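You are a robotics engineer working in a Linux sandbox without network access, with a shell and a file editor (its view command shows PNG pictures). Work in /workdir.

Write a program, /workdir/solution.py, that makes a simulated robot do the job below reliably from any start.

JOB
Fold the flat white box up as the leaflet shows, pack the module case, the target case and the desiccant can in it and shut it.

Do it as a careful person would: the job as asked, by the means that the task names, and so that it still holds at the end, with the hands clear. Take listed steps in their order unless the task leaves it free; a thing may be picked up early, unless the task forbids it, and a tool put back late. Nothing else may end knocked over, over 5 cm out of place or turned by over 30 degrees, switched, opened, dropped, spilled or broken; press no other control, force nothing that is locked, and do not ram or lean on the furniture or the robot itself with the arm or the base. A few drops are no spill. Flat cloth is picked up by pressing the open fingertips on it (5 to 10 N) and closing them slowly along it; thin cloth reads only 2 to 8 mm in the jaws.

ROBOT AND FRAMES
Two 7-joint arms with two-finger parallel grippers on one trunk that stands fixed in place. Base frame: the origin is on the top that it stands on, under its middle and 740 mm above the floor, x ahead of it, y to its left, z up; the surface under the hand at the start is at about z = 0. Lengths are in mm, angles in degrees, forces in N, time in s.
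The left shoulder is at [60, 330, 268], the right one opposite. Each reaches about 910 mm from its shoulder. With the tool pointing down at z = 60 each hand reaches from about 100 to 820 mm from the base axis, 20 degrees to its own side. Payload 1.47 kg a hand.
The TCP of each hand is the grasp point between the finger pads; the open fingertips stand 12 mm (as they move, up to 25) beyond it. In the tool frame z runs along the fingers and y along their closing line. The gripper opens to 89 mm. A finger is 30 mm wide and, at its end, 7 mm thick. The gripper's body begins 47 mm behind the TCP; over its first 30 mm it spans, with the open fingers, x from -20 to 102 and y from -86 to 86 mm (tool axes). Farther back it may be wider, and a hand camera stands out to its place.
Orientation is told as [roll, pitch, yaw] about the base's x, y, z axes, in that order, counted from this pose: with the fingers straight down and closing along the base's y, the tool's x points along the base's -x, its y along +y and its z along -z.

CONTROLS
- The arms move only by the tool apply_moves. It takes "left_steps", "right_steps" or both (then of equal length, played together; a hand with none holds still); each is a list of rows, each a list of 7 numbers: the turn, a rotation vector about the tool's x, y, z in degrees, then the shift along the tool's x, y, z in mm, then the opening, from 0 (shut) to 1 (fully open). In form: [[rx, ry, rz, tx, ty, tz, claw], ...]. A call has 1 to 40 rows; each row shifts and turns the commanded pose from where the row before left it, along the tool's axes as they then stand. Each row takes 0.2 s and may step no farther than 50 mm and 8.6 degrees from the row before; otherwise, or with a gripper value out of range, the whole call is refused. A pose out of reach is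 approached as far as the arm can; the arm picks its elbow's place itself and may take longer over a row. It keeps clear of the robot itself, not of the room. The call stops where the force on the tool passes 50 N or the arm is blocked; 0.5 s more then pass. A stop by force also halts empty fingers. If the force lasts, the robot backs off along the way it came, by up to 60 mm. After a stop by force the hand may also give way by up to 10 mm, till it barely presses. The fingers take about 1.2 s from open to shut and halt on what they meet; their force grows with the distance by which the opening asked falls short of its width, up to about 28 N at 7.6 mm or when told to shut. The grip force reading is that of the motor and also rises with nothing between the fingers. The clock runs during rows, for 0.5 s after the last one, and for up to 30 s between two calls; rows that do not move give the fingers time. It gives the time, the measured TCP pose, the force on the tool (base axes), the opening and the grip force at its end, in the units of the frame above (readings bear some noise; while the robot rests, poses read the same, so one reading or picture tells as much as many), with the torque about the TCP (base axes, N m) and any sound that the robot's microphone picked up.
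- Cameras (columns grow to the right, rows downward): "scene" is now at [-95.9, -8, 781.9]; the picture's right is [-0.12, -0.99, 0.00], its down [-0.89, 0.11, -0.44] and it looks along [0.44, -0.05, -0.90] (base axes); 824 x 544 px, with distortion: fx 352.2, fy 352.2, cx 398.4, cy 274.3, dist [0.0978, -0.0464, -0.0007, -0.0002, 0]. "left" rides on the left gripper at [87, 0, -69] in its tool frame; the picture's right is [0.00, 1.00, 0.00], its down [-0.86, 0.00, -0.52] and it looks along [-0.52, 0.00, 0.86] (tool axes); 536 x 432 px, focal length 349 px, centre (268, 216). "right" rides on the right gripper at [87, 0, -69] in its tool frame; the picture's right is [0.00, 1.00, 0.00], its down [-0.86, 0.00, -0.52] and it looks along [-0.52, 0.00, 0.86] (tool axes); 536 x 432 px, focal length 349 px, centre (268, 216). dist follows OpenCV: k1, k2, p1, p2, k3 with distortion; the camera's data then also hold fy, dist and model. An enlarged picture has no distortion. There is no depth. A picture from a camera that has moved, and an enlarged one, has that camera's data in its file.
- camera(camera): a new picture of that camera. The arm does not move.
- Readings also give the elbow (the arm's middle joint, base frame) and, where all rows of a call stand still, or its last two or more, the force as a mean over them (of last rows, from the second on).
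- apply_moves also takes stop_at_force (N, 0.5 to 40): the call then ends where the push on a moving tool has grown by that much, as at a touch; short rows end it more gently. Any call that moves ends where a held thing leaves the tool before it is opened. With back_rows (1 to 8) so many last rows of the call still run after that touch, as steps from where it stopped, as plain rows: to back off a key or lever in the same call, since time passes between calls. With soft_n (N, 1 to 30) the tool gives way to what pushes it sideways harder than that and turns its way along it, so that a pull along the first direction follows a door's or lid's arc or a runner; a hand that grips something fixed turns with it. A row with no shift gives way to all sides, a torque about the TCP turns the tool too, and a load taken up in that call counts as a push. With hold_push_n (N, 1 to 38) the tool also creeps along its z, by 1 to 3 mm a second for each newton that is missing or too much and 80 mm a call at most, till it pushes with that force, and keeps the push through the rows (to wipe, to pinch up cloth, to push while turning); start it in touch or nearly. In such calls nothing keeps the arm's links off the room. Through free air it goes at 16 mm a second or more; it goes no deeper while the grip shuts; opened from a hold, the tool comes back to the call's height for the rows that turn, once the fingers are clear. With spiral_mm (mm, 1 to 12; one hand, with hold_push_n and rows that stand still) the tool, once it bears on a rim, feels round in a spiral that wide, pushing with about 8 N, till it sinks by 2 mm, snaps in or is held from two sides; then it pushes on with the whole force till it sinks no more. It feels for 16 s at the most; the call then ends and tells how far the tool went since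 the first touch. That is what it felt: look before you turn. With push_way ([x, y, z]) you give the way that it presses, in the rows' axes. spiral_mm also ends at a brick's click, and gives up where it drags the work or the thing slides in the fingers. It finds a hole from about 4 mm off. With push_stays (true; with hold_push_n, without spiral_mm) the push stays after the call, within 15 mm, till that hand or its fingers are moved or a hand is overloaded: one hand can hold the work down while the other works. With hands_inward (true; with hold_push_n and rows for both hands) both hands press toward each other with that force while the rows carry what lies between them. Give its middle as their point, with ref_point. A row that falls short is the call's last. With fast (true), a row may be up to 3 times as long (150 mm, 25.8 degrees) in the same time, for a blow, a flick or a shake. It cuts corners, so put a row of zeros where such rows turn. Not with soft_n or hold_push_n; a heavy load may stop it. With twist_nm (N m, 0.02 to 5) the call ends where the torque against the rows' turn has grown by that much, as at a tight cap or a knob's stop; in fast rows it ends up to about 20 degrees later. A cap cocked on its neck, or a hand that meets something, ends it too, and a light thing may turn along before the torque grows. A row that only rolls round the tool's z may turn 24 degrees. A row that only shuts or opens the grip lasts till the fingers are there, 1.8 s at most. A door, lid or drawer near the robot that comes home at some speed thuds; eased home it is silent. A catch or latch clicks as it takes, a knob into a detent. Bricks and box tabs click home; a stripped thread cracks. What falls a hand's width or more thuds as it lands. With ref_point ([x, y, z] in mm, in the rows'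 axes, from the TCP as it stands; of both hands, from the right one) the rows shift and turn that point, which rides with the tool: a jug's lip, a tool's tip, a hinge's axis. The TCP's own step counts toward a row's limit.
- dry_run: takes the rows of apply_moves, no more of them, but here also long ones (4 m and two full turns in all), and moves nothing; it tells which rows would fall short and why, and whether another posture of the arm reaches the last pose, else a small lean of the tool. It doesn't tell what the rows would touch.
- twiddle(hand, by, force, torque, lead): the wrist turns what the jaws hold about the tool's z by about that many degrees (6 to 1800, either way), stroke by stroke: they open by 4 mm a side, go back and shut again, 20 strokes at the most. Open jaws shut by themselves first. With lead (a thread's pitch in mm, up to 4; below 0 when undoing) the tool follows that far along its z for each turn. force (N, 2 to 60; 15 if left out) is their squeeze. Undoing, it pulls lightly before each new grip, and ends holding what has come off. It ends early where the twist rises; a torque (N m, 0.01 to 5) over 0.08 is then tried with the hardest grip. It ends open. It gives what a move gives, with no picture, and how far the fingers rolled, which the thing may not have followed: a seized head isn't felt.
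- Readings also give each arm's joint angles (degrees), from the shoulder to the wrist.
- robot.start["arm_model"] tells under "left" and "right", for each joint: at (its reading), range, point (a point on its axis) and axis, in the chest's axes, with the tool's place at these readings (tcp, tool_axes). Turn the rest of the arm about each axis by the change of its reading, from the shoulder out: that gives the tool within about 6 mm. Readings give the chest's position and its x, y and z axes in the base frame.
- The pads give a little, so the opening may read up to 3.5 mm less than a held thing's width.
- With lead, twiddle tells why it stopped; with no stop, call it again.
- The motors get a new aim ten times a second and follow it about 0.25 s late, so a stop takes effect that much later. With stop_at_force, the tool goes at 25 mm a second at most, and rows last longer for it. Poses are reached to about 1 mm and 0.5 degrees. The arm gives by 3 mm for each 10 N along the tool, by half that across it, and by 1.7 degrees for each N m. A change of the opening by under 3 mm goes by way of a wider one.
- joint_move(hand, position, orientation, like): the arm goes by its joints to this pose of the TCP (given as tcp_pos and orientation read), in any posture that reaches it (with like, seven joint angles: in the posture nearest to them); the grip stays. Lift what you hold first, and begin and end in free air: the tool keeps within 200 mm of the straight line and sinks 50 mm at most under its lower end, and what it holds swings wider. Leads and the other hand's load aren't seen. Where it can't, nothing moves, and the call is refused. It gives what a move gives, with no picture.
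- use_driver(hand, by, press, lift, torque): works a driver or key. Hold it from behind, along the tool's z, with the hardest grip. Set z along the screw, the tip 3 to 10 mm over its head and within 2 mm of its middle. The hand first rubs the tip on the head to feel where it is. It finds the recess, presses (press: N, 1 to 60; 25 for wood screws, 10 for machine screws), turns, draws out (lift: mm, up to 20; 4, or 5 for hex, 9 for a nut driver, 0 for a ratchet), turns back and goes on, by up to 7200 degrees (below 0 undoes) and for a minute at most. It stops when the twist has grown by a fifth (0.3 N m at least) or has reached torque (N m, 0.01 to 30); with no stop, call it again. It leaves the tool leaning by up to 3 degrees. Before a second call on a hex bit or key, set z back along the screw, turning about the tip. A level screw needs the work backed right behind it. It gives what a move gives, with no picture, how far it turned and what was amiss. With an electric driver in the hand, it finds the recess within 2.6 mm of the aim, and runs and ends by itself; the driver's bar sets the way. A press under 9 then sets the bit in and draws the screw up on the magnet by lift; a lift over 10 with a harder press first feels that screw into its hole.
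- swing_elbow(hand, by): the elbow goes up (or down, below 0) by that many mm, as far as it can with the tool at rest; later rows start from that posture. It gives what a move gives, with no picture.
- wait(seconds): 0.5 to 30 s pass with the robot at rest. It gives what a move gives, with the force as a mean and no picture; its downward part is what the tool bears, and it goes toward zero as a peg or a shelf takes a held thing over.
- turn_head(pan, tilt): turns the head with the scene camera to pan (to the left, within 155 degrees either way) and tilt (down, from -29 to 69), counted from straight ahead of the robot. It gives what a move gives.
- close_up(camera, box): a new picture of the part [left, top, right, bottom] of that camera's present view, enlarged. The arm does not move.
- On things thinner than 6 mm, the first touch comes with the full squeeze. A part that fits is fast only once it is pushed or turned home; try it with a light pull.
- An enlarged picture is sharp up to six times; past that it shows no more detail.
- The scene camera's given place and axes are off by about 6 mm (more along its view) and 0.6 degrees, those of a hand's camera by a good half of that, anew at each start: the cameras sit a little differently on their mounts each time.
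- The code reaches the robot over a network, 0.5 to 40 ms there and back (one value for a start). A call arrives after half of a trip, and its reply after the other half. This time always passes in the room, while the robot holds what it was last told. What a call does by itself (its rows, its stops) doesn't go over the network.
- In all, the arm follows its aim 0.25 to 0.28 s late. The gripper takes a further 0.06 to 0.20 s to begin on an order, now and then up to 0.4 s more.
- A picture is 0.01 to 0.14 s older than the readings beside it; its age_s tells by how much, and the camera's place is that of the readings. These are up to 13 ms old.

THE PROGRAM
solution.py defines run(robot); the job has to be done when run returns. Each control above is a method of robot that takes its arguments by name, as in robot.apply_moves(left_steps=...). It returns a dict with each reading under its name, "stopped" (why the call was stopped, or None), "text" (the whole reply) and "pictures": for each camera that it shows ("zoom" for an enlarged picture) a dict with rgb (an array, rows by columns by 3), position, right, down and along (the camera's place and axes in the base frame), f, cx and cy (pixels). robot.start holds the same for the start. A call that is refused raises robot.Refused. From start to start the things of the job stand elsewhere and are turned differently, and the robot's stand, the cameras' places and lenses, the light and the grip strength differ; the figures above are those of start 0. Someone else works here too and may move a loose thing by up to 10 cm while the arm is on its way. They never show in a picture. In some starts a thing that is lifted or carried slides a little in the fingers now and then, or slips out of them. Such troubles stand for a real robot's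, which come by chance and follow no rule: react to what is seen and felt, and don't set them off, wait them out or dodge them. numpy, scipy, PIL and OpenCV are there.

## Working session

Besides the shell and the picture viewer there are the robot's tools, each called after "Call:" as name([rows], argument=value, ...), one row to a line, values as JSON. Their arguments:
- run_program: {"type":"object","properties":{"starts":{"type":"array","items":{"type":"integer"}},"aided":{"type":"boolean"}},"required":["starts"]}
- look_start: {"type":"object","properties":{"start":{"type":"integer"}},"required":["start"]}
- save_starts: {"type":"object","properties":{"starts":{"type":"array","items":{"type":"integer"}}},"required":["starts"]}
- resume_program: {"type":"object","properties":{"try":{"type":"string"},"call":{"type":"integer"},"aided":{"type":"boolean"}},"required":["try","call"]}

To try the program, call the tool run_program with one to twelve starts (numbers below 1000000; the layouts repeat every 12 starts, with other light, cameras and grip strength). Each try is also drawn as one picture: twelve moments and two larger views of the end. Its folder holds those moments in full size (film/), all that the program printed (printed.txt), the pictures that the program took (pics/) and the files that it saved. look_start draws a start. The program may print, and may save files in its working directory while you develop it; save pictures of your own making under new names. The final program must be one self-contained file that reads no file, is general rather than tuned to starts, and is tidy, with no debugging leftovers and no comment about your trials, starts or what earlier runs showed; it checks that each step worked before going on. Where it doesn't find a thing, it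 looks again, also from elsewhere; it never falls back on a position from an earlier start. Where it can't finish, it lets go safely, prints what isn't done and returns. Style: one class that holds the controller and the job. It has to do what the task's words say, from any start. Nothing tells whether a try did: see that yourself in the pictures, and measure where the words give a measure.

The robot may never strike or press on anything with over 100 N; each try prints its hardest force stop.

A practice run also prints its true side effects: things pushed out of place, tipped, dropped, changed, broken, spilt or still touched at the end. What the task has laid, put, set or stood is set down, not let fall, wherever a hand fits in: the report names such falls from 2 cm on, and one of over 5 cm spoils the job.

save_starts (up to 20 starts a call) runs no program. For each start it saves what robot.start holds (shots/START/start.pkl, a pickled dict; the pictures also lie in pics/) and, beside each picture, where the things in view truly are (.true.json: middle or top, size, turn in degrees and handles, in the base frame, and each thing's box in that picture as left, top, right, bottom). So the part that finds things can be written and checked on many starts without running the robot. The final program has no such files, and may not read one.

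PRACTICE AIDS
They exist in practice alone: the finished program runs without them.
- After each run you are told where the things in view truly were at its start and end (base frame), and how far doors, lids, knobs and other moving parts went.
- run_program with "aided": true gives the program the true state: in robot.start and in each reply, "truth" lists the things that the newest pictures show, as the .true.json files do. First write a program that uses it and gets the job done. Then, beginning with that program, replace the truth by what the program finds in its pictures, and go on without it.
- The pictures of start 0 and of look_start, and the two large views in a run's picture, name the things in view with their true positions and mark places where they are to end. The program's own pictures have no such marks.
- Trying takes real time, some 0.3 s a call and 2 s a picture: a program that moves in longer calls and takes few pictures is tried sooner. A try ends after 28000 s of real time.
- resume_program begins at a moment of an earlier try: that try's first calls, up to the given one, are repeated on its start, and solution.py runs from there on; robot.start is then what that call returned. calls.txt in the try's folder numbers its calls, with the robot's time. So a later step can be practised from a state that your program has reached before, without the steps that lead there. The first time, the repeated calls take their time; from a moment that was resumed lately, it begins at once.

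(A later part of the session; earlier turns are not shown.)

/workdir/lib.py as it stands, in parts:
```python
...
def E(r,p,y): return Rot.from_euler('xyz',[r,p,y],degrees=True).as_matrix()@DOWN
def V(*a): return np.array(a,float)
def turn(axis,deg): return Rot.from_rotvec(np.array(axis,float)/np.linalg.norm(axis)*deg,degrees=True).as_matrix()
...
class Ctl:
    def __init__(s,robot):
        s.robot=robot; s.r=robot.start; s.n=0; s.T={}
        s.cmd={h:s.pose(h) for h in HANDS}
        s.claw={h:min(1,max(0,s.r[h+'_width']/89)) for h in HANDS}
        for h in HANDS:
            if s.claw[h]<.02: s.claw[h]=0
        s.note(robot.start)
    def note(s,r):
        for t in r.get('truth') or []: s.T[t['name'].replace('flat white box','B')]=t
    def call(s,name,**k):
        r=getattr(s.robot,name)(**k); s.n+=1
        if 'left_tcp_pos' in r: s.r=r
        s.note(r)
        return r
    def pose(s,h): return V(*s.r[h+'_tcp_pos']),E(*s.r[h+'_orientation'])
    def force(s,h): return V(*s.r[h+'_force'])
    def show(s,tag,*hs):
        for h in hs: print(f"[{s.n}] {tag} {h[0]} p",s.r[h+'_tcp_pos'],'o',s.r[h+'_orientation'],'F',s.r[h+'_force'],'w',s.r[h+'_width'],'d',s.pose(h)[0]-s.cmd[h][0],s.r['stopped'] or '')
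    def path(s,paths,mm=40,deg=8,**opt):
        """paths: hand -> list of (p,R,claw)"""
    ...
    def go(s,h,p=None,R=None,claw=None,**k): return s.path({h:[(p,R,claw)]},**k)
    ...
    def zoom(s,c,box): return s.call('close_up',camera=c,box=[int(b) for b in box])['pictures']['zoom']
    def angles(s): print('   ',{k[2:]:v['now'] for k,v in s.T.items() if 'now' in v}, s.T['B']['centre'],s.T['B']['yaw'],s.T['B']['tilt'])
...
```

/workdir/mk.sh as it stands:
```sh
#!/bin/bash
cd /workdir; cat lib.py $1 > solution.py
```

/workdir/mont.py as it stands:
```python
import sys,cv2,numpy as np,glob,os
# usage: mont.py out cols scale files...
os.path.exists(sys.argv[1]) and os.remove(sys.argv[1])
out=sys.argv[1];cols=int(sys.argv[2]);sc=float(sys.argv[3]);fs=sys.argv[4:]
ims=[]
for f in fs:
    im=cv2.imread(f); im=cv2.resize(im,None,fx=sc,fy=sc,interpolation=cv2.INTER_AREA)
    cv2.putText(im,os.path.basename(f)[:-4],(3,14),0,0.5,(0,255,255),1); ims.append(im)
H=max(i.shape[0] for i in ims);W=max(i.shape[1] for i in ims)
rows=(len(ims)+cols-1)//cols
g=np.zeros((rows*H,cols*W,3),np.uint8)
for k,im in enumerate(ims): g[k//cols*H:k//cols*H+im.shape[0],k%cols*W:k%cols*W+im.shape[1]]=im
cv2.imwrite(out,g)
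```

View /workdir/pics/m.png

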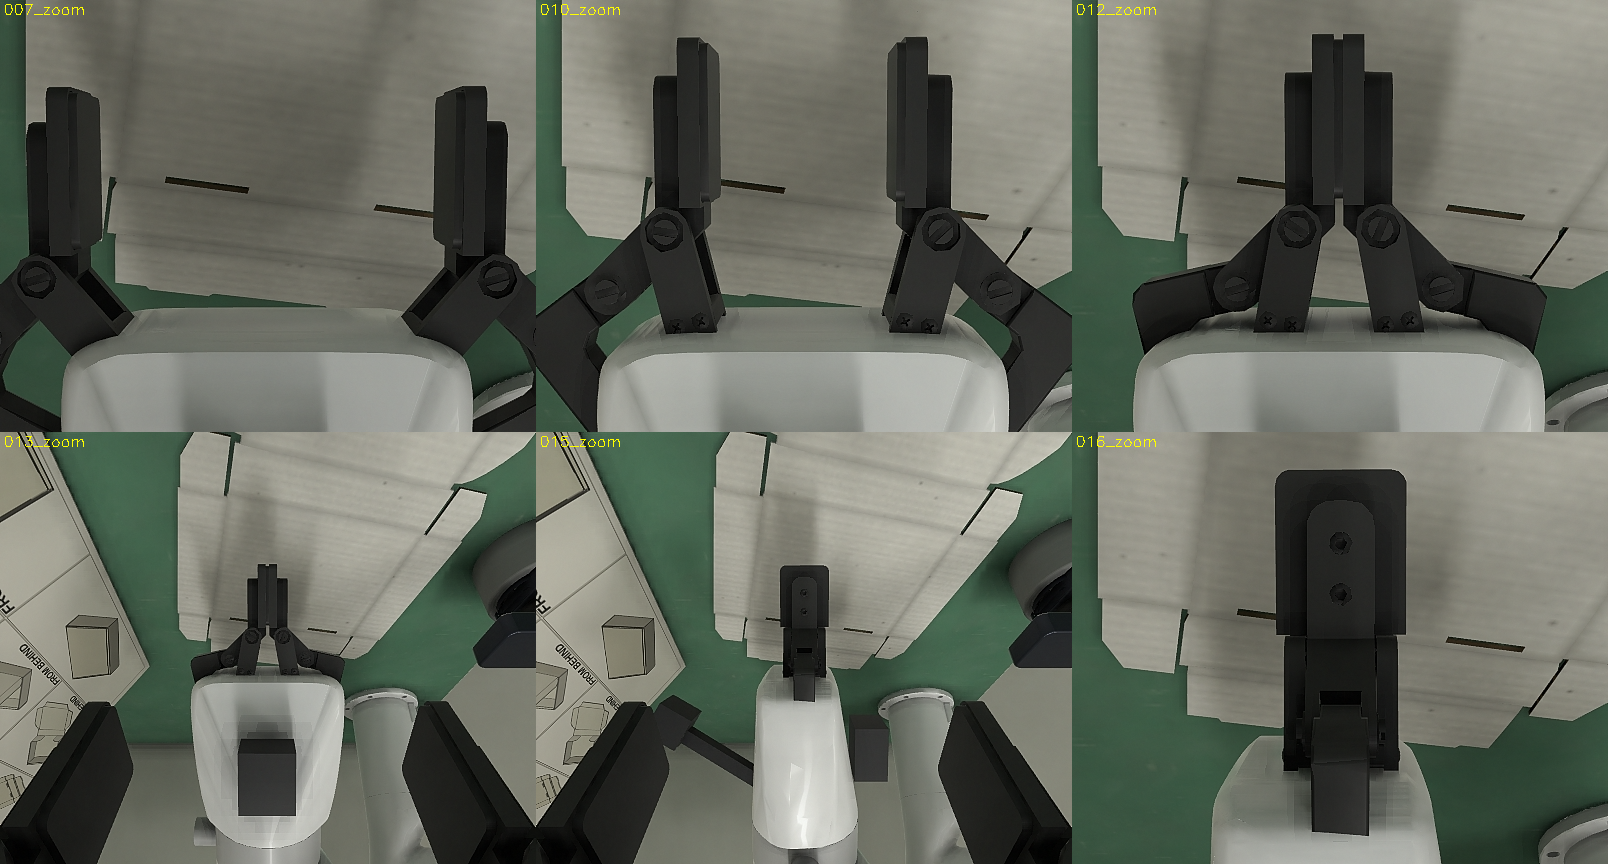

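```bash
cd /workdir; python3 - <<'EOF'
s=open('/workdir/lib.py').read()
s=s.replace("""        s.note(r)
        return r
""","""        s.note(r)
        x=[l for l in r['text'].split('\\n') if l.strip() and not l.startswith(('left_','right_','time_s','chest','head pan','left joints allow','right joints allow'))]
        if x and name not in('camera','close_up'): print(f'  <{s.n}>',' | '.join(x)[:230])
        return r
""")
s+='''
def _frame(s,x,y,yaw): s.o=V(x,y,0); s.Q=turn([0,0,1],yaw)
def _P(s,u,v,z): return s.o+s.Q@V(u,v,z)
Ctl.frame=_frame; Ctl.P=_P
def tiplen(w): return -17.3+np.sqrt(42**2-(w/2-12)**2)
def _snap(s,tag='',box=(230,250,560,520)):
    s.zoom('scene',box); print(f'[{s.n}]',tag,end=''); s.angles()
Ctl.snap=_snap
AB={'left side':'LS','right side':'RS','left front ear':'LF','right front ear':'RF','left back ear':'LB','right back ear':'RB','front wall':'FW','wall top':'WT','inner wall':'IW','back wall':'BW','lid':'LID','left lid wing':'LW','right lid wing':'RW','lid flap':'FL'}
def _angles(s):
    T={t['name'][15:]:t for t in s.last if t['name'].startswith('flat')}
    print('  ',' '.join(f"{a}={T[k]['now']:.0f}" for k,a in AB.items() if k in T and abs(T[k]['now'])>0.5),*((T['']['centre'],T['']['yaw'],T['']['tilt']) if '' in T else ()))
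Ctl.angles=_angles
'''
s=s.replace("    def note(s,r):\n","    def note(s,r):\n        s.last=r.get('truth') or []\n")
open('/workdir/lib.py','w').write(s)
EOF
cat > e3.py <<'EOF'
def run(robot):
    c=Ctl(robot); c.frame(214.8,29,167.33)
    c.go('left',V(300,-60,300)); 
    c.jump('left',V(330,250,100),E(0,0,270))
    for cl in (0,.3,.6,.8,1):
        c.go('left',V(330,250,34),claw=cl);c.go('left',V(330,250,tiplen(cl*89)+3))
        c.go('left',V(330,250,5),mm=1,stop_at_force=3)
        c.go('left',c.cmd['left'][0]-V(0,0,.3)); print(cl,c.r['left_width'],c.r['left_tcp_pos'][2],c.r['left_force'],tiplen(cl*89))
        c.go('left',V(330,250,34))
    c.go('left',V(330,250,100),claw=.5)
    w=44.5
    R=c.Q@turn([0,1,0],-8)@E(0,0,90)   # tool y = -u, fingers lean to +u
    off=V(0,w/2,tiplen(w))
    print(R)
    tip=lambda u,z: c.P(-u,-20,z)-R@off
    c.go('left',tip(130,60),R)
    c.jump('right',V(300,-200,200),E(0,0,120))
    c.go('right',c.P(30,55,35),claw=0)
    c.go('right',c.P(30,55,20),mm=1,stop_at_force=3)
    c.go('right',c.cmd['right'][0]-V(0,0,4)); c.show('hold','right')
    c.go('left',tip(130,4))
    c.go('left',tip(130,-4),mm=1,stop_at_force=2); c.show('table','left')
    z0=(c.pose('left')[0]+R@off)[2]; print('z0',z0)
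    c.snap()
    for u,z in [(127,0),(126,0),(125,0),(124.3,0),(124.3,2),(124,5),(123,10),(121,15),(117,18),(110,20),(100,20),(92,20),(88,20)]:
        c.go('left',tip(u,z+z0+.1),mm=2); c.show(f'{u},{z}','left'); c.angles()
    c.snap()
    c.go('left',tip(130,20),mm=5); c.snap('released')
EOF
./mk.sh e3.py
```

```text
(no output)
```

Call:
run_program(starts=[7], aided=true)

```text
start 7: the program ran to its end; ended at 58 s after 52 calls; force stops 0; side effects: sample box is still touched; picture: runs/006_start7/film.png
truly, at the start (base frame, mm): flat white box middle [215.0, 29.0, 2.0], turned 167.0 degrees; module case middle [398.0, -433.0, 10.0], turned 74.0 degrees; flat white box inside top [214.0, 27.0, 3.0], turned 167.0 degrees; target case middle [289.0, -375.0, 11.0], turned -14.0 degrees; desiccant can middle [332.0, -224.0, 14.0], turned -134.0 degrees; leaflet middle [504.0, -22.0, 133.0], turned -93.0 degrees; flat white box left back ear middle [296.0, -92.0, 2.0], turned to 0.0 degrees (shut 90.0, open 0.0); flat white box left side middle [318.0, 6.0, 2.0], turned to 0.0 degrees (shut 90.0, open 0.0); flat white box left lid wing middle [266.0, -187.0, 2.0], turned to 0.0 degrees (shut 90.0, open 0.0); flat white box left front ear middle [340.0, 106.0, 2.0], turned to 0.0 degrees (shut 90.0, open 0.0); hex key middle [499.0, -352.0, 1.0], turned -78.0 degrees; flat white box back wall middle [193.0, -70.0, 2.0], turned to -0.0 degrees (shut 90.0, open 0.0); hex key middle [259.0, -412.0, 2.0], turned -104.0 degrees; flat white box lid middle [172.0, -164.0, 2.0], turned to 0.0 degrees (shut 90.0, open 0.0); flat white box front wall middle [237.0, 128.0, 2.0], turned to -0.0 degrees (shut 90.0, open 0.0); flat white box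 wall top middle [242.0, 150.0, 2.0], turned to 0.0 degrees (shut 90.0, open 0.0)
truly, at the end (base frame, mm): flat white box middle [214.0, 29.0, 2.0], turned 168.0 degrees; flat white box inside top [213.0, 28.0, 3.0], turned 168.0 degrees; target case middle [289.0, -375.0, 11.0], turned -14.0 degrees; flat white box left side middle [318.0, 7.0, 2.0], turned to 1.3 degrees (shut 90.0, open 0.0); flat white box back wall middle [192.0, -70.0, 2.0], turned to 0.0 degrees (shut 90.0, open 0.0); flat white box right back ear middle [89.0, -46.0, 2.0], turned to 0.1 degrees (shut 90.0, open 0.0); flat white box left front ear middle [339.0, 107.0, 2.0], turned to -0.0 degrees (shut 90.0, open 0.0); flat white box right side middle [110.0, 52.0, 2.0], turned to 0.2 degrees (shut 90.0, open 0.0); flat white box front wall middle [235.0, 128.0, 2.0], turned to -0.0 degrees (shut 90.0, open 0.0); flat white box lid middle [172.0, -163.0, 2.0], turned to -0.0 degrees (shut 90.0, open 0.0); flat white box wall top middle [240.0, 151.0, 2.0], turned to -0.0 degrees (shut 90.0, open 0.0); flat white box right lid wing middle [77.0, -145.0, 2.0], turned to 0.0 degrees (shut 90.0, open 0.0); flat white box inner wall middle [245.0, 173.0, 2.0], turned to -0.0 degrees (shut 90.0, open 0.0); flat white box right front ear middle [132.0, 152.0, 2.0], turned to -0.0 degrees (shut 90.0, open 0.0); leaflet middle [504.0, -22.0, 133.0], turned -93.0 degrees; flat white box lid flap middle [152.0, -253.0, 2.0], turned to 0.0 degrees (shut 90.0, open 0.0)
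truly, parts that move: flat white box left back ear turns from 90 (shut) to 0 (open) degrees: 0 at the start, 0 to 0 on the way, 0 at the end; flat white box left side turns from 90 (shut) to 0 (open) degrees: 0 at the start, 0 to 1.7 on the way, 1.3 at the end; flat white box left lid wing turns from 90 (shut) to 0 (open) degrees: 0 at the start, 0 to 0 on the way, 0 at the end; flat white box left front ear turns from 90 (shut) to 0 (open) degrees: 0 at the start, 0 to 0 on the way, -0 at the end; flat white box back wall turns from 90 (shut) to 0 (open) degrees: -0 at the start, -0 to 0.1 on the way, 0 at the end; flat white box lid turns from 90 (shut) to 0 (open) degrees: 0 at the start, -0.1 to 0 on the way, -0 at the end; flat white box front wall turns from 90 (shut) to 0 (open) degrees: -0 at the start, -0 to -0 on the way, -0 at the end; flat white box wall top turns from 90 (shut) to 0 (open) degrees: 0 at the start, 0 to 0 on the way, -0 at the end
ine, as far along as the tool got
[33] hold r p [173.1, -18.2, 27.0] o [0.0, 0.2, 119.8] F [-1.1, -4.8, 13.4] w 0.3 d [0.  0.  3.7] 
  <35> stopped in row 5 (left hand): the force on the tool changed by as much as was asked; the commanded pose now lies on the row's line, as far along as the tool got
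[35] table l p [328.8, 23.8, 27.2] o [-7.8, -0.1, -102.6] F [1.0, 0.3, -1.1] w 44.1 d [0. 0. 0.] stopped in row 5 (left hand): the force on the tool changed by as much as was asked; the commanded pose now lies on the row's line, as far along as the tool got
z0 0.9013617331861035
[36]     [215.0, 29.0, 2.0] 167.0 0
[37] 127,0 l p [324.3, 24.2, 27.2] o [-7.8, -0.1, -102.6] F [0.0, 0.3, -0.5] w 44.1 d [-0.5 -0.6 -0.1] 
    [215.0, 29.0, 2.0] 167.0 0
[38] 126,0 l p [323.3, 24.6, 27.1] o [-7.8, -0.1, -102.6] F [0.4, -0.9, -0.6] w 44.1 d [-0.5 -0.4 -0.2] 
    [215.0, 29.0, 2.0] 167.0 0
[39] 125,0 l p [322.9, 25.4, 27.4] o [-7.8, -0.1, -102.6] F [1.8, 0.6, 0.2] w 44.1 d [0.1 0.2 0.1] 
    [215.0, 29.0, 2.0] 168.0 0
[40] 124.3,0 l p [322.8, 25.4, 27.4] o [-7.8, -0.1, -102.6] F [1.4, 0.0, 0.1] w 44.1 d [0.7 0.  0.1] 
    [215.0, 29.0, 2.0] 168.0 0
[41] 124.3,2 l p [322.0, 25.4, 29.1] o [-7.8, -0.1, -102.5] F [3.4, 0.7, 0.0] w 44.4 d [-0.1  0.  -0.2] 
   LS=2 [214.0, 29.0, 2.0] 168.0 0
[42] 124,5 l p [321.2, 25.5, 32.2] o [-7.9, -0.1, -102.6] F [0.5, 0.3, -0.2] w 43.9 d [-0.7  0.1 -0.1] 
   LS=1 [214.0, 29.0, 2.0] 168.0 0
[43] 123,10 l p [320.3, 25.0, 37.3] o [-7.8, -0.1, -102.6] F [0.4, -0.6, -0.1] w 43.9 d [-0.6 -0.7  0. ] 
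   LS=1 [214.0, 29.0, 2.0] 168.0 0
[44] 121,15 l p [317.9, 25.9, 42.8] o [-7.8, -0.1, -102.6] F [1.0, -0.5, 0.4] w 43.9 d [-1.  -0.2  0.5] 
   LS=1 [214.0, 29.0, 2.0] 168.0 0
[45] 117,18 l p [314.5, 26.8, 45.9] o [-7.8, -0.1, -102.6] F [-0.2, -0.2, 0.3] w 43.9 d [-0.5 -0.2  0.6] 
   LS=1 [214.0, 29.0, 2.0] 168.0 0
[46] 110,20 l p [307.3, 28.5, 48.0] o [-7.8, -0.1, -102.6] F [-0.5, -0.9, 0.7] w 43.9 d [-0.9 -0.   0.7] 
   LS=1 [214.0, 29.0, 2.0] 168.0 0
[47] 100,20 l p [297.9, 29.9, 47.8] o [-7.8, -0.1, -102.6] F [0.4, 0.1, 0.3] w 43.9 d [-0.5 -0.8  0.5] 
   LS=1 [214.0, 29.0, 2.0] 168.0 0
[48] 92,20 l p [290.2, 31.8, 47.8] o [-7.8, -0.1, -102.6] F [0.7, -0.1, -0.8] w 43.9 d [-0.4 -0.7  0.5] 
   LS=1 [214.0, 29.0, 2.0] 168.0 0
[49] 88,20 l p [286.0, 33.6, 47.2] o [-7.9, -0.1, -102.6] F [-0.5, 0.3, 0.3] w 43.9 d [-0.7  0.3 -0.1] 
   LS=1 [214.0, 29.0, 2.0] 168.0 0
[50]    LS=1 [214.0, 29.0, 2.0] 168.0 0
[52] released   LS=1 [214.0, 29.0, 2.0] 168.0 0
```

```bash
cd /workdir; d=$(ls -d runs/* | tail -1); cut -c1-200 $d/printed.txt | head -32; python3 mont.py pics/m.png 3 .7 $d/pics/*zoom.png
```

```text
  <5> stopped in row 4 (left hand): the force on the tool changed by as much as was asked; the commanded pose now lies on the row's line, as far along as the tool got
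0 0.0 24.5 [0.3, 0.6, -0.3] 22.949223594996216
  <10> stopped in row 5 (left hand): the force on the tool changed by as much as was asked; the commanded pose now lies on the row's line, as far along as the tool got
0.3 26.7 25.2 [-0.6, 0.7, 0.8] 24.678297964543535
  <15> stopped in row 4 (left hand): the force on the tool changed by as much as was asked; the commanded pose now lies on the row's line, as far along as the tool got
0.6 53.0 22.4 [-0.4, -0.1, 0.0] 22.04348738990991
  <20> stopped in row 4 (left hand): the force on the tool changed by as much as was asked; the commanded pose now lies on the row's line, as far along as the tool got
0.8 70.7 18.6 [-0.6, 0.4, 0.1] 17.442481200973543
  <25> stopped in row 2 (left hand): the force on the tool changed by as much as was asked; the commanded pose now lies on the row's line, as far along as the tool got
1 88.9 12.2 [0.5, -0.4, 0.0] 9.303571188846057
[[ 0.2  1.  -0.1]
 [ 1.  -0.2  0. ]
 [-0.  -0.1 -1. ]]
  <32> stopped in row 9 (right hand): the force on the tool changed by as much as was asked; the commanded pose now lies on the row's line, as far along as the tool got
[33] hold r p [173.1, -18.2, 27.0] o [0.0, 0.2, 119.8] F [-1.1, -4.8, 13.4] w 0.3 d [0.  0.  3.7] 
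  <35> stopped in row 5 (left hand): the force on the tool changed by as much as was asked; the commanded pose now lies on the row's line, as far along as the tool got
[35] table l p [328.8, 23.8, 27.2] o [-7.8, -0.1, -102.6] F [1.0, 0.3, -1.1] w 44.1 d [0. 0. 0.] stopped in row 5 (left hand): the force on the tool changed by as much as was asked; the commanded pose
z0 0.9013617331861035
[36]     [215.0, 29.0, 2.0] 167.0 0
[37] 127,0 l p [324.3, 24.2, 27.2] o [-7.8, -0.1, -102.6] F [0.0, 0.3, -0.5] w 44.1 d [-0.5 -0.6 -0.1] 
    [215.0, 29.0, 2.0] 167.0 0
[38] 126,0 l p [323.3, 24.6, 27.1] o [-7.8, -0.1, -102.6] F [0.4, -0.9, -0.6] w 44.1 d [-0.5 -0.4 -0.2] 
    [215.0, 29.0, 2.0] 167.0 0
[39] 125,0 l p [322.9, 25.4, 27.4] o [-7.8, -0.1, -102.6] F [1.8, 0.6, 0.2] w 44.1 d [0.1 0.2 0.1] 
    [215.0, 29.0, 2.0] 168.0 0
[40] 124.3,0 l p [322.8, 25.4, 27.4] o [-7.8, -0.1, -102.6] F [1.4, 0.0, 0.1] w 44.1 d [0.7 0.  0.1] 
    [215.0, 29.0, 2.0] 168.0 0
[41] 124.3,2 l p [322.0, 25.4, 29.1] o [-7.8, -0.1, -102.5] F [3.4, 0.7, 0.0] w 44.4 d [-0.1  0.  -0.2] 
   LS=2 [214.0, 29.0, 2.0] 168.0 0
[42] 124,5 l p [321.2, 25.5, 32.2] o [-7.9, -0.1, -102.6] F [0.5, 0.3, -0.2] w 43.9 d [-0.7  0.1 -0.1] 
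   LS=1 [214.0, 29.0, 2.0] 168.0 0
[43] 123,10 l p [320.3, 25.0, 37.3] o [-7.8, -0.1, -102.6] F [0.4, -0.6, -0.1] w 43.9 d [-0.6 -0.7  0. ] 
```

View /workdir/pics/m.png

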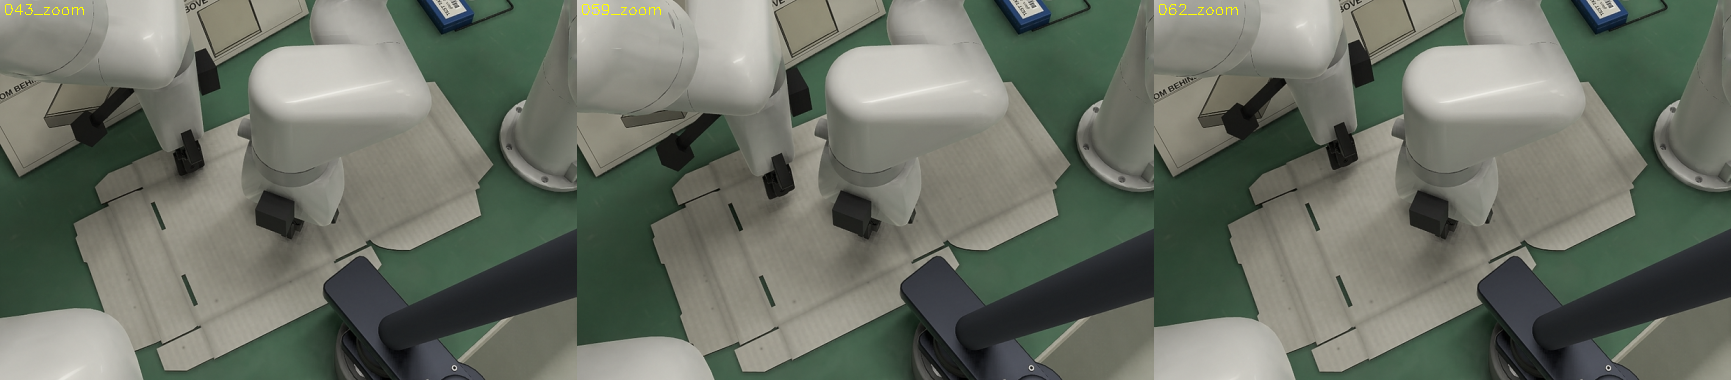

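```bash
cd /workdir; python3 - <<'EOF'
s=open('/workdir/lib.py').read()
s=s.replace("return -17.3+np.sqrt(42**2-(w/2-12)**2)","return -29.8+np.sqrt(55**2-(w/2-9)**2)")
s=s.replace("if x and name not in('camera','close_up'):","if x and name not in('camera','close_up') and 'as was asked' not in x[0]:")
s=s.replace("""print(f"[{s.n}] {tag} {h[0]} p",s.r[h+'_tcp_pos'],'o',s.r[h+'_orientation'],'F',s.r[h+'_force'],'w',s.r[h+'_width'],'d',s.pose(h)[0]-s.cmd[h][0],s.r['stopped'] or '')""",
"""print(f"[{s.n}] {tag} {h[0]} F",s.Q.T@s.force(h),'w',s.r[h+'_width'],'d',s.Q.T@(s.pose(h)[0]-s.cmd[h][0]),end='')
        s.angles()""")
s=s.replace("s.n=0; s.T={}","s.n=0; s.T={}; s.Q=np.eye(3)")
open('/workdir/lib.py','w').write(s)
EOF
cat > e3.py <<'EOF'
def run(robot):
    c=Ctl(robot); c.frame(214.8,29,167.33)
    c.go('left',V(300,-60,300),claw=.5); 
    w=44.5
    R=c.Q@turn([0,1,0],-8)@E(0,0,90)   # tool y = -u, fingers lean to +u
    off=V(0,w/2,tiplen(w))
    tip=lambda u,z: c.P(-u,-10,z)-R@off
    c.jump('left',tip(130,60),R)
    c.jump('right',V(300,-200,200),E(0,0,120))
    c.go('right',c.P(70,10,35),claw=0)
    c.go('right',c.P(70,10,20),mm=1,stop_at_force=3)
    c.go('right',c.cmd['right'][0]-V(0,0,7)); c.show('hold','right')
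    c.go('left',tip(130,4))
    c.go('left',tip(130,-4),mm=1,stop_at_force=2); c.show('table','left')
    z0=(c.pose('left')[0]+R@off)[2]; print('z0',z0)
    c.snap()
    for u,z in [(126,0),(125,0),(124,0),(123,0),(123,2),(123,5),(122,10),(120,15),(116,18),(110,20),(100,20),(92,20),(88,20)]:
        c.go('left',tip(u,z+z0),mm=2); c.show(f'{u},{z}','left')
    c.snap()
    c.go('left',tip(110,20),mm=5); c.snap('released')
EOF
./mk.sh e3.py
```

```text
(no output)
```

Call:
run_program(starts=[7], aided=true)

```text
start 7: the program ran to its end; ended at 33 s after 25 calls; force stops 0; side effects: sample box is still touched; picture: runs/007_start7/film.png
truly, at the start (base frame, mm): flat white box middle [215.0, 29.0, 2.0], turned 167.0 degrees; module case middle [398.0, -433.0, 10.0], turned 74.0 degrees; flat white box inside top [214.0, 27.0, 3.0], turned 167.0 degrees; target case middle [289.0, -375.0, 11.0], turned -14.0 degrees; desiccant can middle [332.0, -224.0, 14.0], turned -134.0 degrees; leaflet middle [504.0, -22.0, 133.0], turned -93.0 degrees; flat white box left back ear middle [296.0, -92.0, 2.0], turned to 0.0 degrees (shut 90.0, open 0.0); flat white box left side middle [318.0, 6.0, 2.0], turned to 0.0 degrees (shut 90.0, open 0.0); flat white box left lid wing middle [266.0, -187.0, 2.0], turned to 0.0 degrees (shut 90.0, open 0.0); flat white box left front ear middle [340.0, 106.0, 2.0], turned to 0.0 degrees (shut 90.0, open 0.0); hex key middle [499.0, -352.0, 1.0], turned -78.0 degrees; flat white box back wall middle [193.0, -70.0, 2.0], turned to -0.0 degrees (shut 90.0, open 0.0); hex key middle [259.0, -412.0, 2.0], turned -104.0 degrees; flat white box lid middle [172.0, -164.0, 2.0], turned to 0.0 degrees (shut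 90.0, open 0.0); flat white box front wall middle [237.0, 128.0, 2.0], turned to -0.0 degrees (shut 90.0, open 0.0); flat white box wall top middle [242.0, 150.0, 2.0], turned to 0.0 degrees (shut 90.0, open 0.0)
truly, at the end (base frame, mm): flat white box middle [213.0, 30.0, 2.0], turned 168.0 degrees; flat white box inside top [212.0, 28.0, 3.0], turned 168.0 degrees; target case middle [289.0, -375.0, 11.0], turned -14.0 degrees; desiccant can middle [332.0, -224.0, 14.0], turned -134.0 degrees; flat white box left side middle [317.0, 7.0, 2.0], turned to 0.6 degrees (shut 90.0, open 0.0); flat white box right side middle [109.0, 52.0, 2.0], turned to 0.4 degrees (shut 90.0, open 0.0); flat white box right back ear middle [88.0, -46.0, 2.0], turned to 0.1 degrees (shut 90.0, open 0.0); flat white box left front ear middle [338.0, 107.0, 2.0], turned to 0.0 degrees (shut 90.0, open 0.0); flat white box back wall middle [191.0, -69.0, 2.0], turned to 0.1 degrees (shut 90.0, open 0.0); flat white box right front ear middle [131.0, 152.0, 2.0], turned to 0.0 degrees (shut 90.0, open 0.0); flat white box front wall middle [234.0, 129.0, 2.0], turned to -0.0 degrees (shut 90.0, open 0.0); flat white box wall top middle [239.0, 151.0, 2.0], turned to -0.0 degrees (shut 90.0, open 0.0); flat white box inner wall middle [244.0, 173.0, 2.0], turned to -0.0 degrees (shut 90.0, open 0.0); flat white box right lid wing middle [76.0, -145.0, 2.0], turned to 0.0 degrees (shut 90.0, open 0.0); leaflet middle [504.0, -22.0, 133.0], turned -93.0 degrees; flat white box lid middle [171.0, -163.0, 2.0], turned to -0.1 degrees (shut 90.0, open 0.0)
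truly, parts that move: flat white box left back ear turns from 90 (shut) to 0 (open) degrees: 0 at the start, 0 to 0 on the way, 0 at the end; flat white box left side turns from 90 (shut) to 0 (open) degrees: 0 at the start, 0 to 0.6 on the way, 0.6 at the end; flat white box left lid wing turns from 90 (shut) to 0 (open) degrees: 0 at the start, 0 to 0 on the way, 0 at the end; flat white box left front ear turns from 90 (shut) to 0 (open) degrees: 0 at the start, 0 to 0 on the way, 0 at the end; flat white box back wall turns from 90 (shut) to 0 (open) degrees: -0 at the start, -0 to 0.1 on the way, 0.1 at the end; flat white box lid turns from 90 (shut) to 0 (open) degrees: 0 at the start, -0.1 to 0 on the way, -0.1 at the end; flat white box front wall turns from 90 (shut) to 0 (open) degrees: -0 at the start, -0 to -0 on the way, -0 at the end; flat white box wall top turns from 90 (shut) to 0 (open) degrees: 0 at the start, 0 to 0 on the way, -0 at the end
[6] hold r F [ 0.8  9.1 21.3] w 0.1 d [-0.1 -0.2  6.5]    [215.0, 29.0, 2.0] 167.0 0
[8] table l F [-0.4  0.2  1.4] w 44.3 d [0. 0. 0.]    [215.0, 29.0, 2.0] 167.0 0
z0 0.8527559318768851
[9]     [215.0, 29.0, 2.0] 167.0 0
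[10] 126,0 l F [0.4 0.4 0. ] w 44.3 d [ 0.3  0.8 -0.1]    [215.0, 29.0, 2.0] 167.0 0
[11] 125,0 l F [-1.6  0.7  0.2] w 44.9 d [0.1 1.6 0.1]    [215.0, 29.0, 2.0] 167.0 0
[12] 124,0 l F [-1.  -0.5  0.2] w 44.9 d [-0.1  0.7  0. ]    [214.0, 30.0, 2.0] 168.0 0
[13] 123,0 l F [-1.1  0.1 -0.7] w 44.9 d [ 0.1  1.1 -0.1]    [213.0, 30.0, 2.0] 168.0 0
[14] 123,2 l F [-0.1 -0.3 -0.1] w 44.9 d [-0.   1.1 -0.3]    [213.0, 30.0, 2.0] 168.0 0
[15] 123,5 l F [ 0.5 -0.1  0.2] w 44.4 d [ 0.   1.2 -0.2]   LS=1 [213.0, 30.0, 2.0] 168.0 0
[16] 122,10 l F [ 0.5  0.3 -0.7] w 44.4 d [ 0.3  0.7 -0.2]   LS=1 [213.0, 30.0, 2.0] 168.0 0
[17] 120,15 l F [0.3 0.1 1. ] w 44.4 d [ 0.2 -0.3 -0.2]   LS=1 [213.0, 30.0, 2.0] 168.0 0
[18] 116,18 l F [ 0.9 -0.8 -0.9] w 44.4 d [ 0.8  0.3 -0.4]   LS=1 [213.0, 30.0, 2.0] 168.0 0
[19] 110,20 l F [-0.3  0.8 -0.7] w 44.4 d [ 0.6  1.  -0.5]   LS=1 [213.0, 30.0, 2.0] 168.0 0
[20] 100,20 l F [-0.3  0.5 -0.3] w 44.4 d [1.5 0.7 0.1]   LS=1 [213.0, 30.0, 2.0] 168.0 0
[21] 92,20 l F [0.1 0.5 0.1] w 44.4 d [ 0.7  0.8 -0.1]   LS=1 [213.0, 30.0, 2.0] 168.0 0
[22] 88,20 l F [-0.  -0.8  0.8] w 44.4 d [0.1 0.2 0.1]   LS=1 [213.0, 30.0, 2.0] 168.0 0
[23]    LS=1 [213.0, 30.0, 2.0] 168.0 0
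[25] released   LS=1 [213.0, 30.0, 2.0] 168.0 0
```

```bash
cd /workdir; python3 - <<'EOF'
s=open('/workdir/e3.py').read()
s=s.replace("c.go('right',c.cmd['right'][0]-V(0,0,7)); c.show('hold','right')","c.path({'right':[(None,None,None)]*5},hold_push_n=25,push_stays=True); c.show('hold','right')")
s=s.replace("c.show(f'{u},{z}','left')","c.show(f'{u},{z}','left','right')")
open('/workdir/e3.py','w').write(s)
EOF
./mk.sh e3.py
```

```text
(no output)
```

Call:
run_program(starts=[7], aided=true)

```text
start 7: the program ran to its end; ended at 33 s after 25 calls; force stops 0; side effects: sample box is still touched; picture: runs/008_start7/film.png
truly, at the start (base frame, mm): flat white box middle [215.0, 29.0, 2.0], turned 167.0 degrees; module case middle [398.0, -433.0, 10.0], turned 74.0 degrees; flat white box inside top [214.0, 27.0, 3.0], turned 167.0 degrees; target case middle [289.0, -375.0, 11.0], turned -14.0 degrees; desiccant can middle [332.0, -224.0, 14.0], turned -134.0 degrees; leaflet middle [504.0, -22.0, 133.0], turned -93.0 degrees; flat white box left back ear middle [296.0, -92.0, 2.0], turned to 0.0 degrees (shut 90.0, open 0.0); flat white box left side middle [318.0, 6.0, 2.0], turned to 0.0 degrees (shut 90.0, open 0.0); flat white box left lid wing middle [266.0, -187.0, 2.0], turned to 0.0 degrees (shut 90.0, open 0.0); flat white box left front ear middle [340.0, 106.0, 2.0], turned to 0.0 degrees (shut 90.0, open 0.0); hex key middle [499.0, -352.0, 1.0], turned -78.0 degrees; flat white box back wall middle [193.0, -70.0, 2.0], turned to -0.0 degrees (shut 90.0, open 0.0); hex key middle [259.0, -412.0, 2.0], turned -104.0 degrees; flat white box lid middle [172.0, -164.0, 2.0], turned to 0.0 degrees (shut 90.0, open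 0.0); flat white box front wall middle [237.0, 128.0, 2.0], turned to -0.0 degrees (shut 90.0, open 0.0); flat white box wall top middle [242.0, 150.0, 2.0], turned to 0.0 degrees (shut 90.0, open 0.0)
truly, at the end (base frame, mm): flat white box middle [215.0, 30.0, 2.0], turned 167.0 degrees; flat white box inside top [215.0, 28.0, 3.0], turned 167.0 degrees; target case middle [289.0, -375.0, 11.0], turned -14.0 degrees; desiccant can middle [332.0, -224.0, 14.0], turned -134.0 degrees; flat white box right side middle [111.0, 53.0, 2.0], turned to 0.5 degrees (shut 90.0, open 0.0); flat white box left side middle [319.0, 7.0, 2.0], turned to 0.3 degrees (shut 90.0, open 0.0); flat white box right back ear middle [90.0, -45.0, 2.0], turned to 0.5 degrees (shut 90.0, open 0.0); flat white box left front ear middle [341.0, 107.0, 2.0], turned to -0.0 degrees (shut 90.0, open 0.0); flat white box back wall middle [193.0, -69.0, 2.0], turned to 0.2 degrees (shut 90.0, open 0.0); flat white box right front ear middle [134.0, 153.0, 2.0], turned to 0.0 degrees (shut 90.0, open 0.0); flat white box front wall middle [237.0, 129.0, 2.0], turned to 0.0 degrees (shut 90.0, open 0.0); flat white box wall top middle [242.0, 151.0, 2.0], turned to -0.0 degrees (shut 90.0, open 0.0); flat white box inner wall middle [247.0, 173.0, 2.0], turned to -0.0 degrees (shut 90.0, open 0.0); flat white box right lid wing middle [77.0, -144.0, 2.0], turned to 0.0 degrees (shut 90.0, open 0.0); leaflet middle [504.0, -22.0, 133.0], turned -93.0 degrees; flat white box lid middle [172.0, -162.0, 2.0], turned to -0.2 degrees (shut 90.0, open 0.0)
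truly, parts that move: flat white box left back ear turns from 90 (shut) to 0 (open) degrees: 0 at the start, 0 to 0 on the way, 0 at the end; flat white box left side turns from 90 (shut) to 0 (open) degrees: 0 at the start, 0 to 6 on the way, 0.3 at the end; flat white box left lid wing turns from 90 (shut) to 0 (open) degrees: 0 at the start, 0 to 0 on the way, 0 at the end; flat white box left front ear turns from 90 (shut) to 0 (open) degrees: 0 at the start, 0 to 0 on the way, -0 at the end; flat white box back wall turns from 90 (shut) to 0 (open) degrees: -0 at the start, -0 to 0.2 on the way, 0.2 at the end; flat white box lid turns from 90 (shut) to 0 (open) degrees: 0 at the start, -0.2 to 0 on the way, -0.2 at the end; flat white box front wall turns from 90 (shut) to 0 (open) degrees: -0 at the start, -0 to -0 on the way, 0 at the end; flat white box wall top turns from 90 (shut) to 0 (open) degrees: 0 at the start, 0 to 0 on the way, -0 at the end
[6] hold r F [ 0.1  9.9 22.2] w 0.1 d [ 0.  -0.2 -0.5]    [215.0, 29.0, 2.0] 167.0 0
[8] table l F [-0.   0.6 -0.1] w 44.3 d [0. 0. 0.]    [215.0, 29.0, 2.0] 167.0 0
z0 0.952755931876883
[9]     [215.0, 29.0, 2.0] 167.0 0
[10] 126,0 l F [-0.3  0.2 -0.3] w 44.3 d [0.1 0.5 0. ][10] 126,0 r F [-0.3 10.8 24.5] w 0.1 d [ 0.1 -0.4 -0.5]    [215.0, 29.0, 2.0] 167.0 0
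[11] 125,0 l F [-1.6 -1.6  0.3] w 45.0 d [-0.  -0.1 -0.1][11] 125,0 r F [ 0.2 11.2 25.2] w 0.1 d [ 0.1 -0.5 -0.5]    [215.0, 29.0, 2.0] 167.0 0
[12] 124,0 l F [-1.3  0.   0.5] w 45.0 d [-0.7  0.4  0.3][12] 124,0 r F [-0.1 10.3 24.7] w 0.1 d [ 0.  -0.5 -0.5]    [215.0, 29.0, 2.0] 167.0 0
[13] 123,0 l F [-4.6  0.3 -1.3] w 45.2 d [-1.2  0.4  0.5][13] 123,0 r F [ 0.7 10.  25.4] w 0.1 d [ 0.1 -0.5 -0.5]   LS=1 [215.0, 29.0, 2.0] 167.0 0
[14] 123,2 l F [-4.3  0.1 -1.1] w 45.5 d [-0.8  0.4  0.3][14] 123,2 r F [-0.1  9.9 24.1] w 0.1 d [ 0.1 -0.5 -0.5]   LS=3 [215.0, 30.0, 2.0] 167.0 0
[15] 123,5 l F [-4.3 -0.4 -1.8] w 45.3 d [-0.7  0.1 -0.7][15] 123,5 r F [ 0.4 10.6 24.5] w 0.1 d [ 0.1 -0.6 -0.5]   LS=6 [215.0, 30.0, 2.0] 167.0 0
[16] 122,10 l F [-0.6 -0.   0.1] w 44.3 d [ 0.9  0.1 -0.7][16] 122,10 r F [ 0.7  9.2 25.7] w 0.1 d [ 0.2 -0.7 -0.5]    [215.0, 30.0, 2.0] 167.0 0
[17] 120,15 l F [-0.4  0.  -0.5] w 44.3 d [ 0.4  0.4 -0.6][17] 120,15 r F [-0.   9.3 24.1] w 0.1 d [ 0.2 -0.8 -0.5]    [215.0, 30.0, 2.0] 167.0 0
[18] 116,18 l F [0.4 0.1 0.1] w 44.3 d [ 0.5 -0.2  0.6][18] 116,18 r F [ 0.1  8.7 23.8] w 0.1 d [ 0.1 -0.8 -0.5]    [215.0, 30.0, 2.0] 167.0 0
[19] 110,20 l F [-0.1 -0.4  0.2] w 44.3 d [ 1.3  0.1 -0.2][19] 110,20 r F [ 0.5  8.9 23.6] w 0.1 d [ 0.1 -0.9 -0.5]    [215.0, 30.0, 2.0] 167.0 0
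[20] 100,20 l F [-0.1  0.2 -0.2] w 44.3 d [1.  0.6 0.2][20] 100,20 r F [ 0.4  8.1 23.2] w 0.1 d [ 0.1 -1.  -0.5]    [215.0, 30.0, 2.0] 167.0 0
[21] 92,20 l F [ 0.1 -1.   0.2] w 44.3 d [0.8 0.5 0.5][21] 92,20 r F [ 0.4  6.9 23.6] w 0.1 d [ 0.1 -1.  -0.5]    [215.0, 30.0, 2.0] 167.0 0
[22] 88,20 l F [ 0.6 -0.3 -0.4] w 44.3 d [0.9 0.3 0.4][22] 88,20 r F [ 0.6  8.1 23.7] w 0.1 d [ 0.1 -1.  -0.5]    [215.0, 30.0, 2.0] 167.0 0
[23]     [215.0, 30.0, 2.0] 167.0 0
[25] released    [215.0, 30.0, 2.0] 167.0 0
```

```bash
cd /workdir; cat >> lib.py <<'EOF'
import builtins
_log=open('log.txt','w')
def print(*a,**k): builtins.print(*a,**k,file=_log,flush=True)
def _hold(s,h,p,n=25):
    s.go(h,p+V(0,0,tiplen(s.claw[h]*89)+7))
    s.path({h:[(None,None,None)]*3},hold_push_n=n,push_stays=True); s.cmd[h]=s.pose(h); s.show('hold',h)
Ctl.hold=_hold
EOF
cat > last.sh <<'EOF'
#!/bin/bash
cd /workdir; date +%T; d=$(ls -d runs/* | tail -1); cut -c1-${1:-200} $d/log.txt
EOF
chmod +x last.sh
cat > e3.py <<'EOF'
def run(robot):
    c=Ctl(robot); c.frame(214.8,29,167.33)
    c.go('left',V(300,-60,300),claw=.5); 
    c.jump('left',V(330,20,100),E(0,0,257))
    c.jump('right',V(300,-200,200),E(0,0,120))
    c.go('right',c.P(70,10,45),claw=0)
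    c.hold('right',c.P(70,10,0),30)
    c.snap()
    def setup(kind):
        if kind=='pad': w=60; R=c.Q@turn([0,1,0],-4)@E(0,0,90); off=V(0,w/2,tiplen(w))
        if kind=='back': w=0; R=c.Q@E(0,0,90); off=V(0,-6.1,tiplen(w))
        if kind=='edge': w=0; R=c.Q@E(0,0,0); off=V(-15.5,0,tiplen(w))
        tip=lambda u,z: c.P(-u,-10,z)-R@off
        c.go('left',tip(130,20),R,w/89);c.go('left',tip(130,3))
        c.go('left',tip(130,-4),mm=1,stop_at_force=2)
        z0=(c.pose('left')[0]+R@off)[2]; print(kind,'z0',z0)
        return lambda u,z: tip(u,z+z0)
    for kind in ('edge','back','pad'):
        tip=setup(kind)
        for u in (122,119):
            c.path({'left':[(tip(130,10),None,None),(tip(130,2),None,None),(tip(130,0),None,None),(tip(130,-.2),None,None)]},mm=4)
            c.go('left',tip(u,-.2),mm=2); c.show(f'{u} push','left')
            c.go('left',tip(u-.3,4),mm=2); c.show(f'{u} 4','left')
            c.go('left',tip(u-1,8),mm=2); c.show(f'{u} 8','left')
            c.go('left',tip(130,8),mm=3); c.show(f'{u} rel','left')
    c.path({'left':[(tip(130,2),None,None),(tip(130,0),None,None),(tip(130,-.2),None,None)]},mm=4)
    for u,z in [(119,-.2),(118,8),(117.5,12),(117,15),(116,17),(114,18),(110,18),(105,18),(130,18),(100,20),(130,20),(92,20),(88,20),(130,20),(88,25),(82,25),(130,25),(76,25),(130,25)]:
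        c.go('left',tip(u,z),mm=3); c.show(f'{u},{z}','left')
    c.call('wait',seconds=10)
    c.snap()
EOF
./mk.sh e3.py
```

```text
(no output)
```

Call:
run_program(starts=[7], aided=true)

```text
start 7: the program ran to its end; ended at 118 s after 68 calls; force stops 0; side effects: sample box is still touched; picture: runs/009_start7/film.png
truly, at the start (base frame, mm): flat white box middle [215.0, 29.0, 2.0], turned 167.0 degrees; module case middle [398.0, -433.0, 10.0], turned 74.0 degrees; flat white box inside top [214.0, 27.0, 3.0], turned 167.0 degrees; target case middle [289.0, -375.0, 11.0], turned -14.0 degrees; desiccant can middle [332.0, -224.0, 14.0], turned -134.0 degrees; leaflet middle [504.0, -22.0, 133.0], turned -93.0 degrees; flat white box left back ear middle [296.0, -92.0, 2.0], turned to 0.0 degrees (shut 90.0, open 0.0); flat white box left side middle [318.0, 6.0, 2.0], turned to 0.0 degrees (shut 90.0, open 0.0); flat white box left lid wing middle [266.0, -187.0, 2.0], turned to 0.0 degrees (shut 90.0, open 0.0); flat white box left front ear middle [340.0, 106.0, 2.0], turned to 0.0 degrees (shut 90.0, open 0.0); hex key middle [499.0, -352.0, 1.0], turned -78.0 degrees; flat white box back wall middle [193.0, -70.0, 2.0], turned to -0.0 degrees (shut 90.0, open 0.0); hex key middle [259.0, -412.0, 2.0], turned -104.0 degrees; flat white box lid middle [172.0, -164.0, 2.0], turned to 0.0 degrees (shut 90.0, open 0.0); flat white box front wall middle [237.0, 128.0, 2.0], turned to -0.0 degrees (shut 90.0, open 0.0); flat white box wall top middle [242.0, 150.0, 2.0], turned to 0.0 degrees (shut 90.0, open 0.0)
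truly, at the end (base frame, mm): flat white box middle [215.0, 34.0, 2.0], turned 167.0 degrees; flat white box inside top [215.0, 32.0, 3.0], turned 167.0 degrees; target case middle [289.0, -375.0, 11.0], turned -14.0 degrees; desiccant can middle [332.0, -224.0, 14.0], turned -134.0 degrees; flat white box right side middle [112.0, 57.0, 2.0], turned to 0.9 degrees (shut 90.0, open 0.0); flat white box left side middle [319.0, 11.0, 2.0], turned to 0.0 degrees (shut 90.0, open 0.0); flat white box right back ear middle [90.0, -42.0, 2.0], turned to 0.9 degrees (shut 90.0, open 0.0); flat white box left front ear middle [341.0, 111.0, 2.0], turned to -0.0 degrees (shut 90.0, open 0.0); flat white box back wall middle [193.0, -65.0, 2.0], turned to 0.5 degrees (shut 90.0, open 0.0); flat white box right front ear middle [134.0, 157.0, 2.0], turned to 0.0 degrees (shut 90.0, open 0.0); flat white box front wall middle [237.0, 133.0, 2.0], turned to 0.1 degrees (shut 90.0, open 0.0); flat white box wall top middle [242.0, 155.0, 2.0], turned to -0.0 degrees (shut 90.0, open 0.0); flat white box inner wall middle [247.0, 177.0, 2.0], turned to -0.0 degrees (shut 90.0, open 0.0); leaflet middle [504.0, -22.0, 133.0], turned -93.0 degrees; flat white box right lid wing middle [78.0, -140.0, 2.0], turned to 0.0 degrees (shut 90.0, open 0.0); flat white box lid middle [173.0, -159.0, 2.0], turned to -0.5 degrees (shut 90.0, open 0.0)
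truly, parts that move: flat white box left back ear turns from 90 (shut) to 0 (open) degrees: 0 at the start, 0 to 0.1 on the way, 0.1 at the end; flat white box left side turns from 90 (shut) to 0 (open) degrees: 0 at the start, 0 to 11.4 on the way, 0 at the end; flat white box left lid wing turns from 90 (shut) to 0 (open) degrees: 0 at the start, 0 to 0 on the way, 0 at the end; flat white box left front ear turns from 90 (shut) to 0 (open) degrees: 0 at the start, 0 to 0 on the way, -0 at the end; flat white box back wall turns from 90 (shut) to 0 (open) degrees: -0 at the start, -0 to 0.5 on the way, 0.5 at the end; flat white box lid turns from 90 (shut) to 0 (open) degrees: 0 at the start, -0.5 to 0 on the way, -0.5 at the end; flat white box front wall turns from 90 (shut) to 0 (open) degrees: -0 at the start, -0 to 0.1 on the way, 0.1 at the end; flat white box wall top turns from 90 (shut) to 0 (open) degrees: 0 at the start, 0 to 0 on the way, -0 at the end
```

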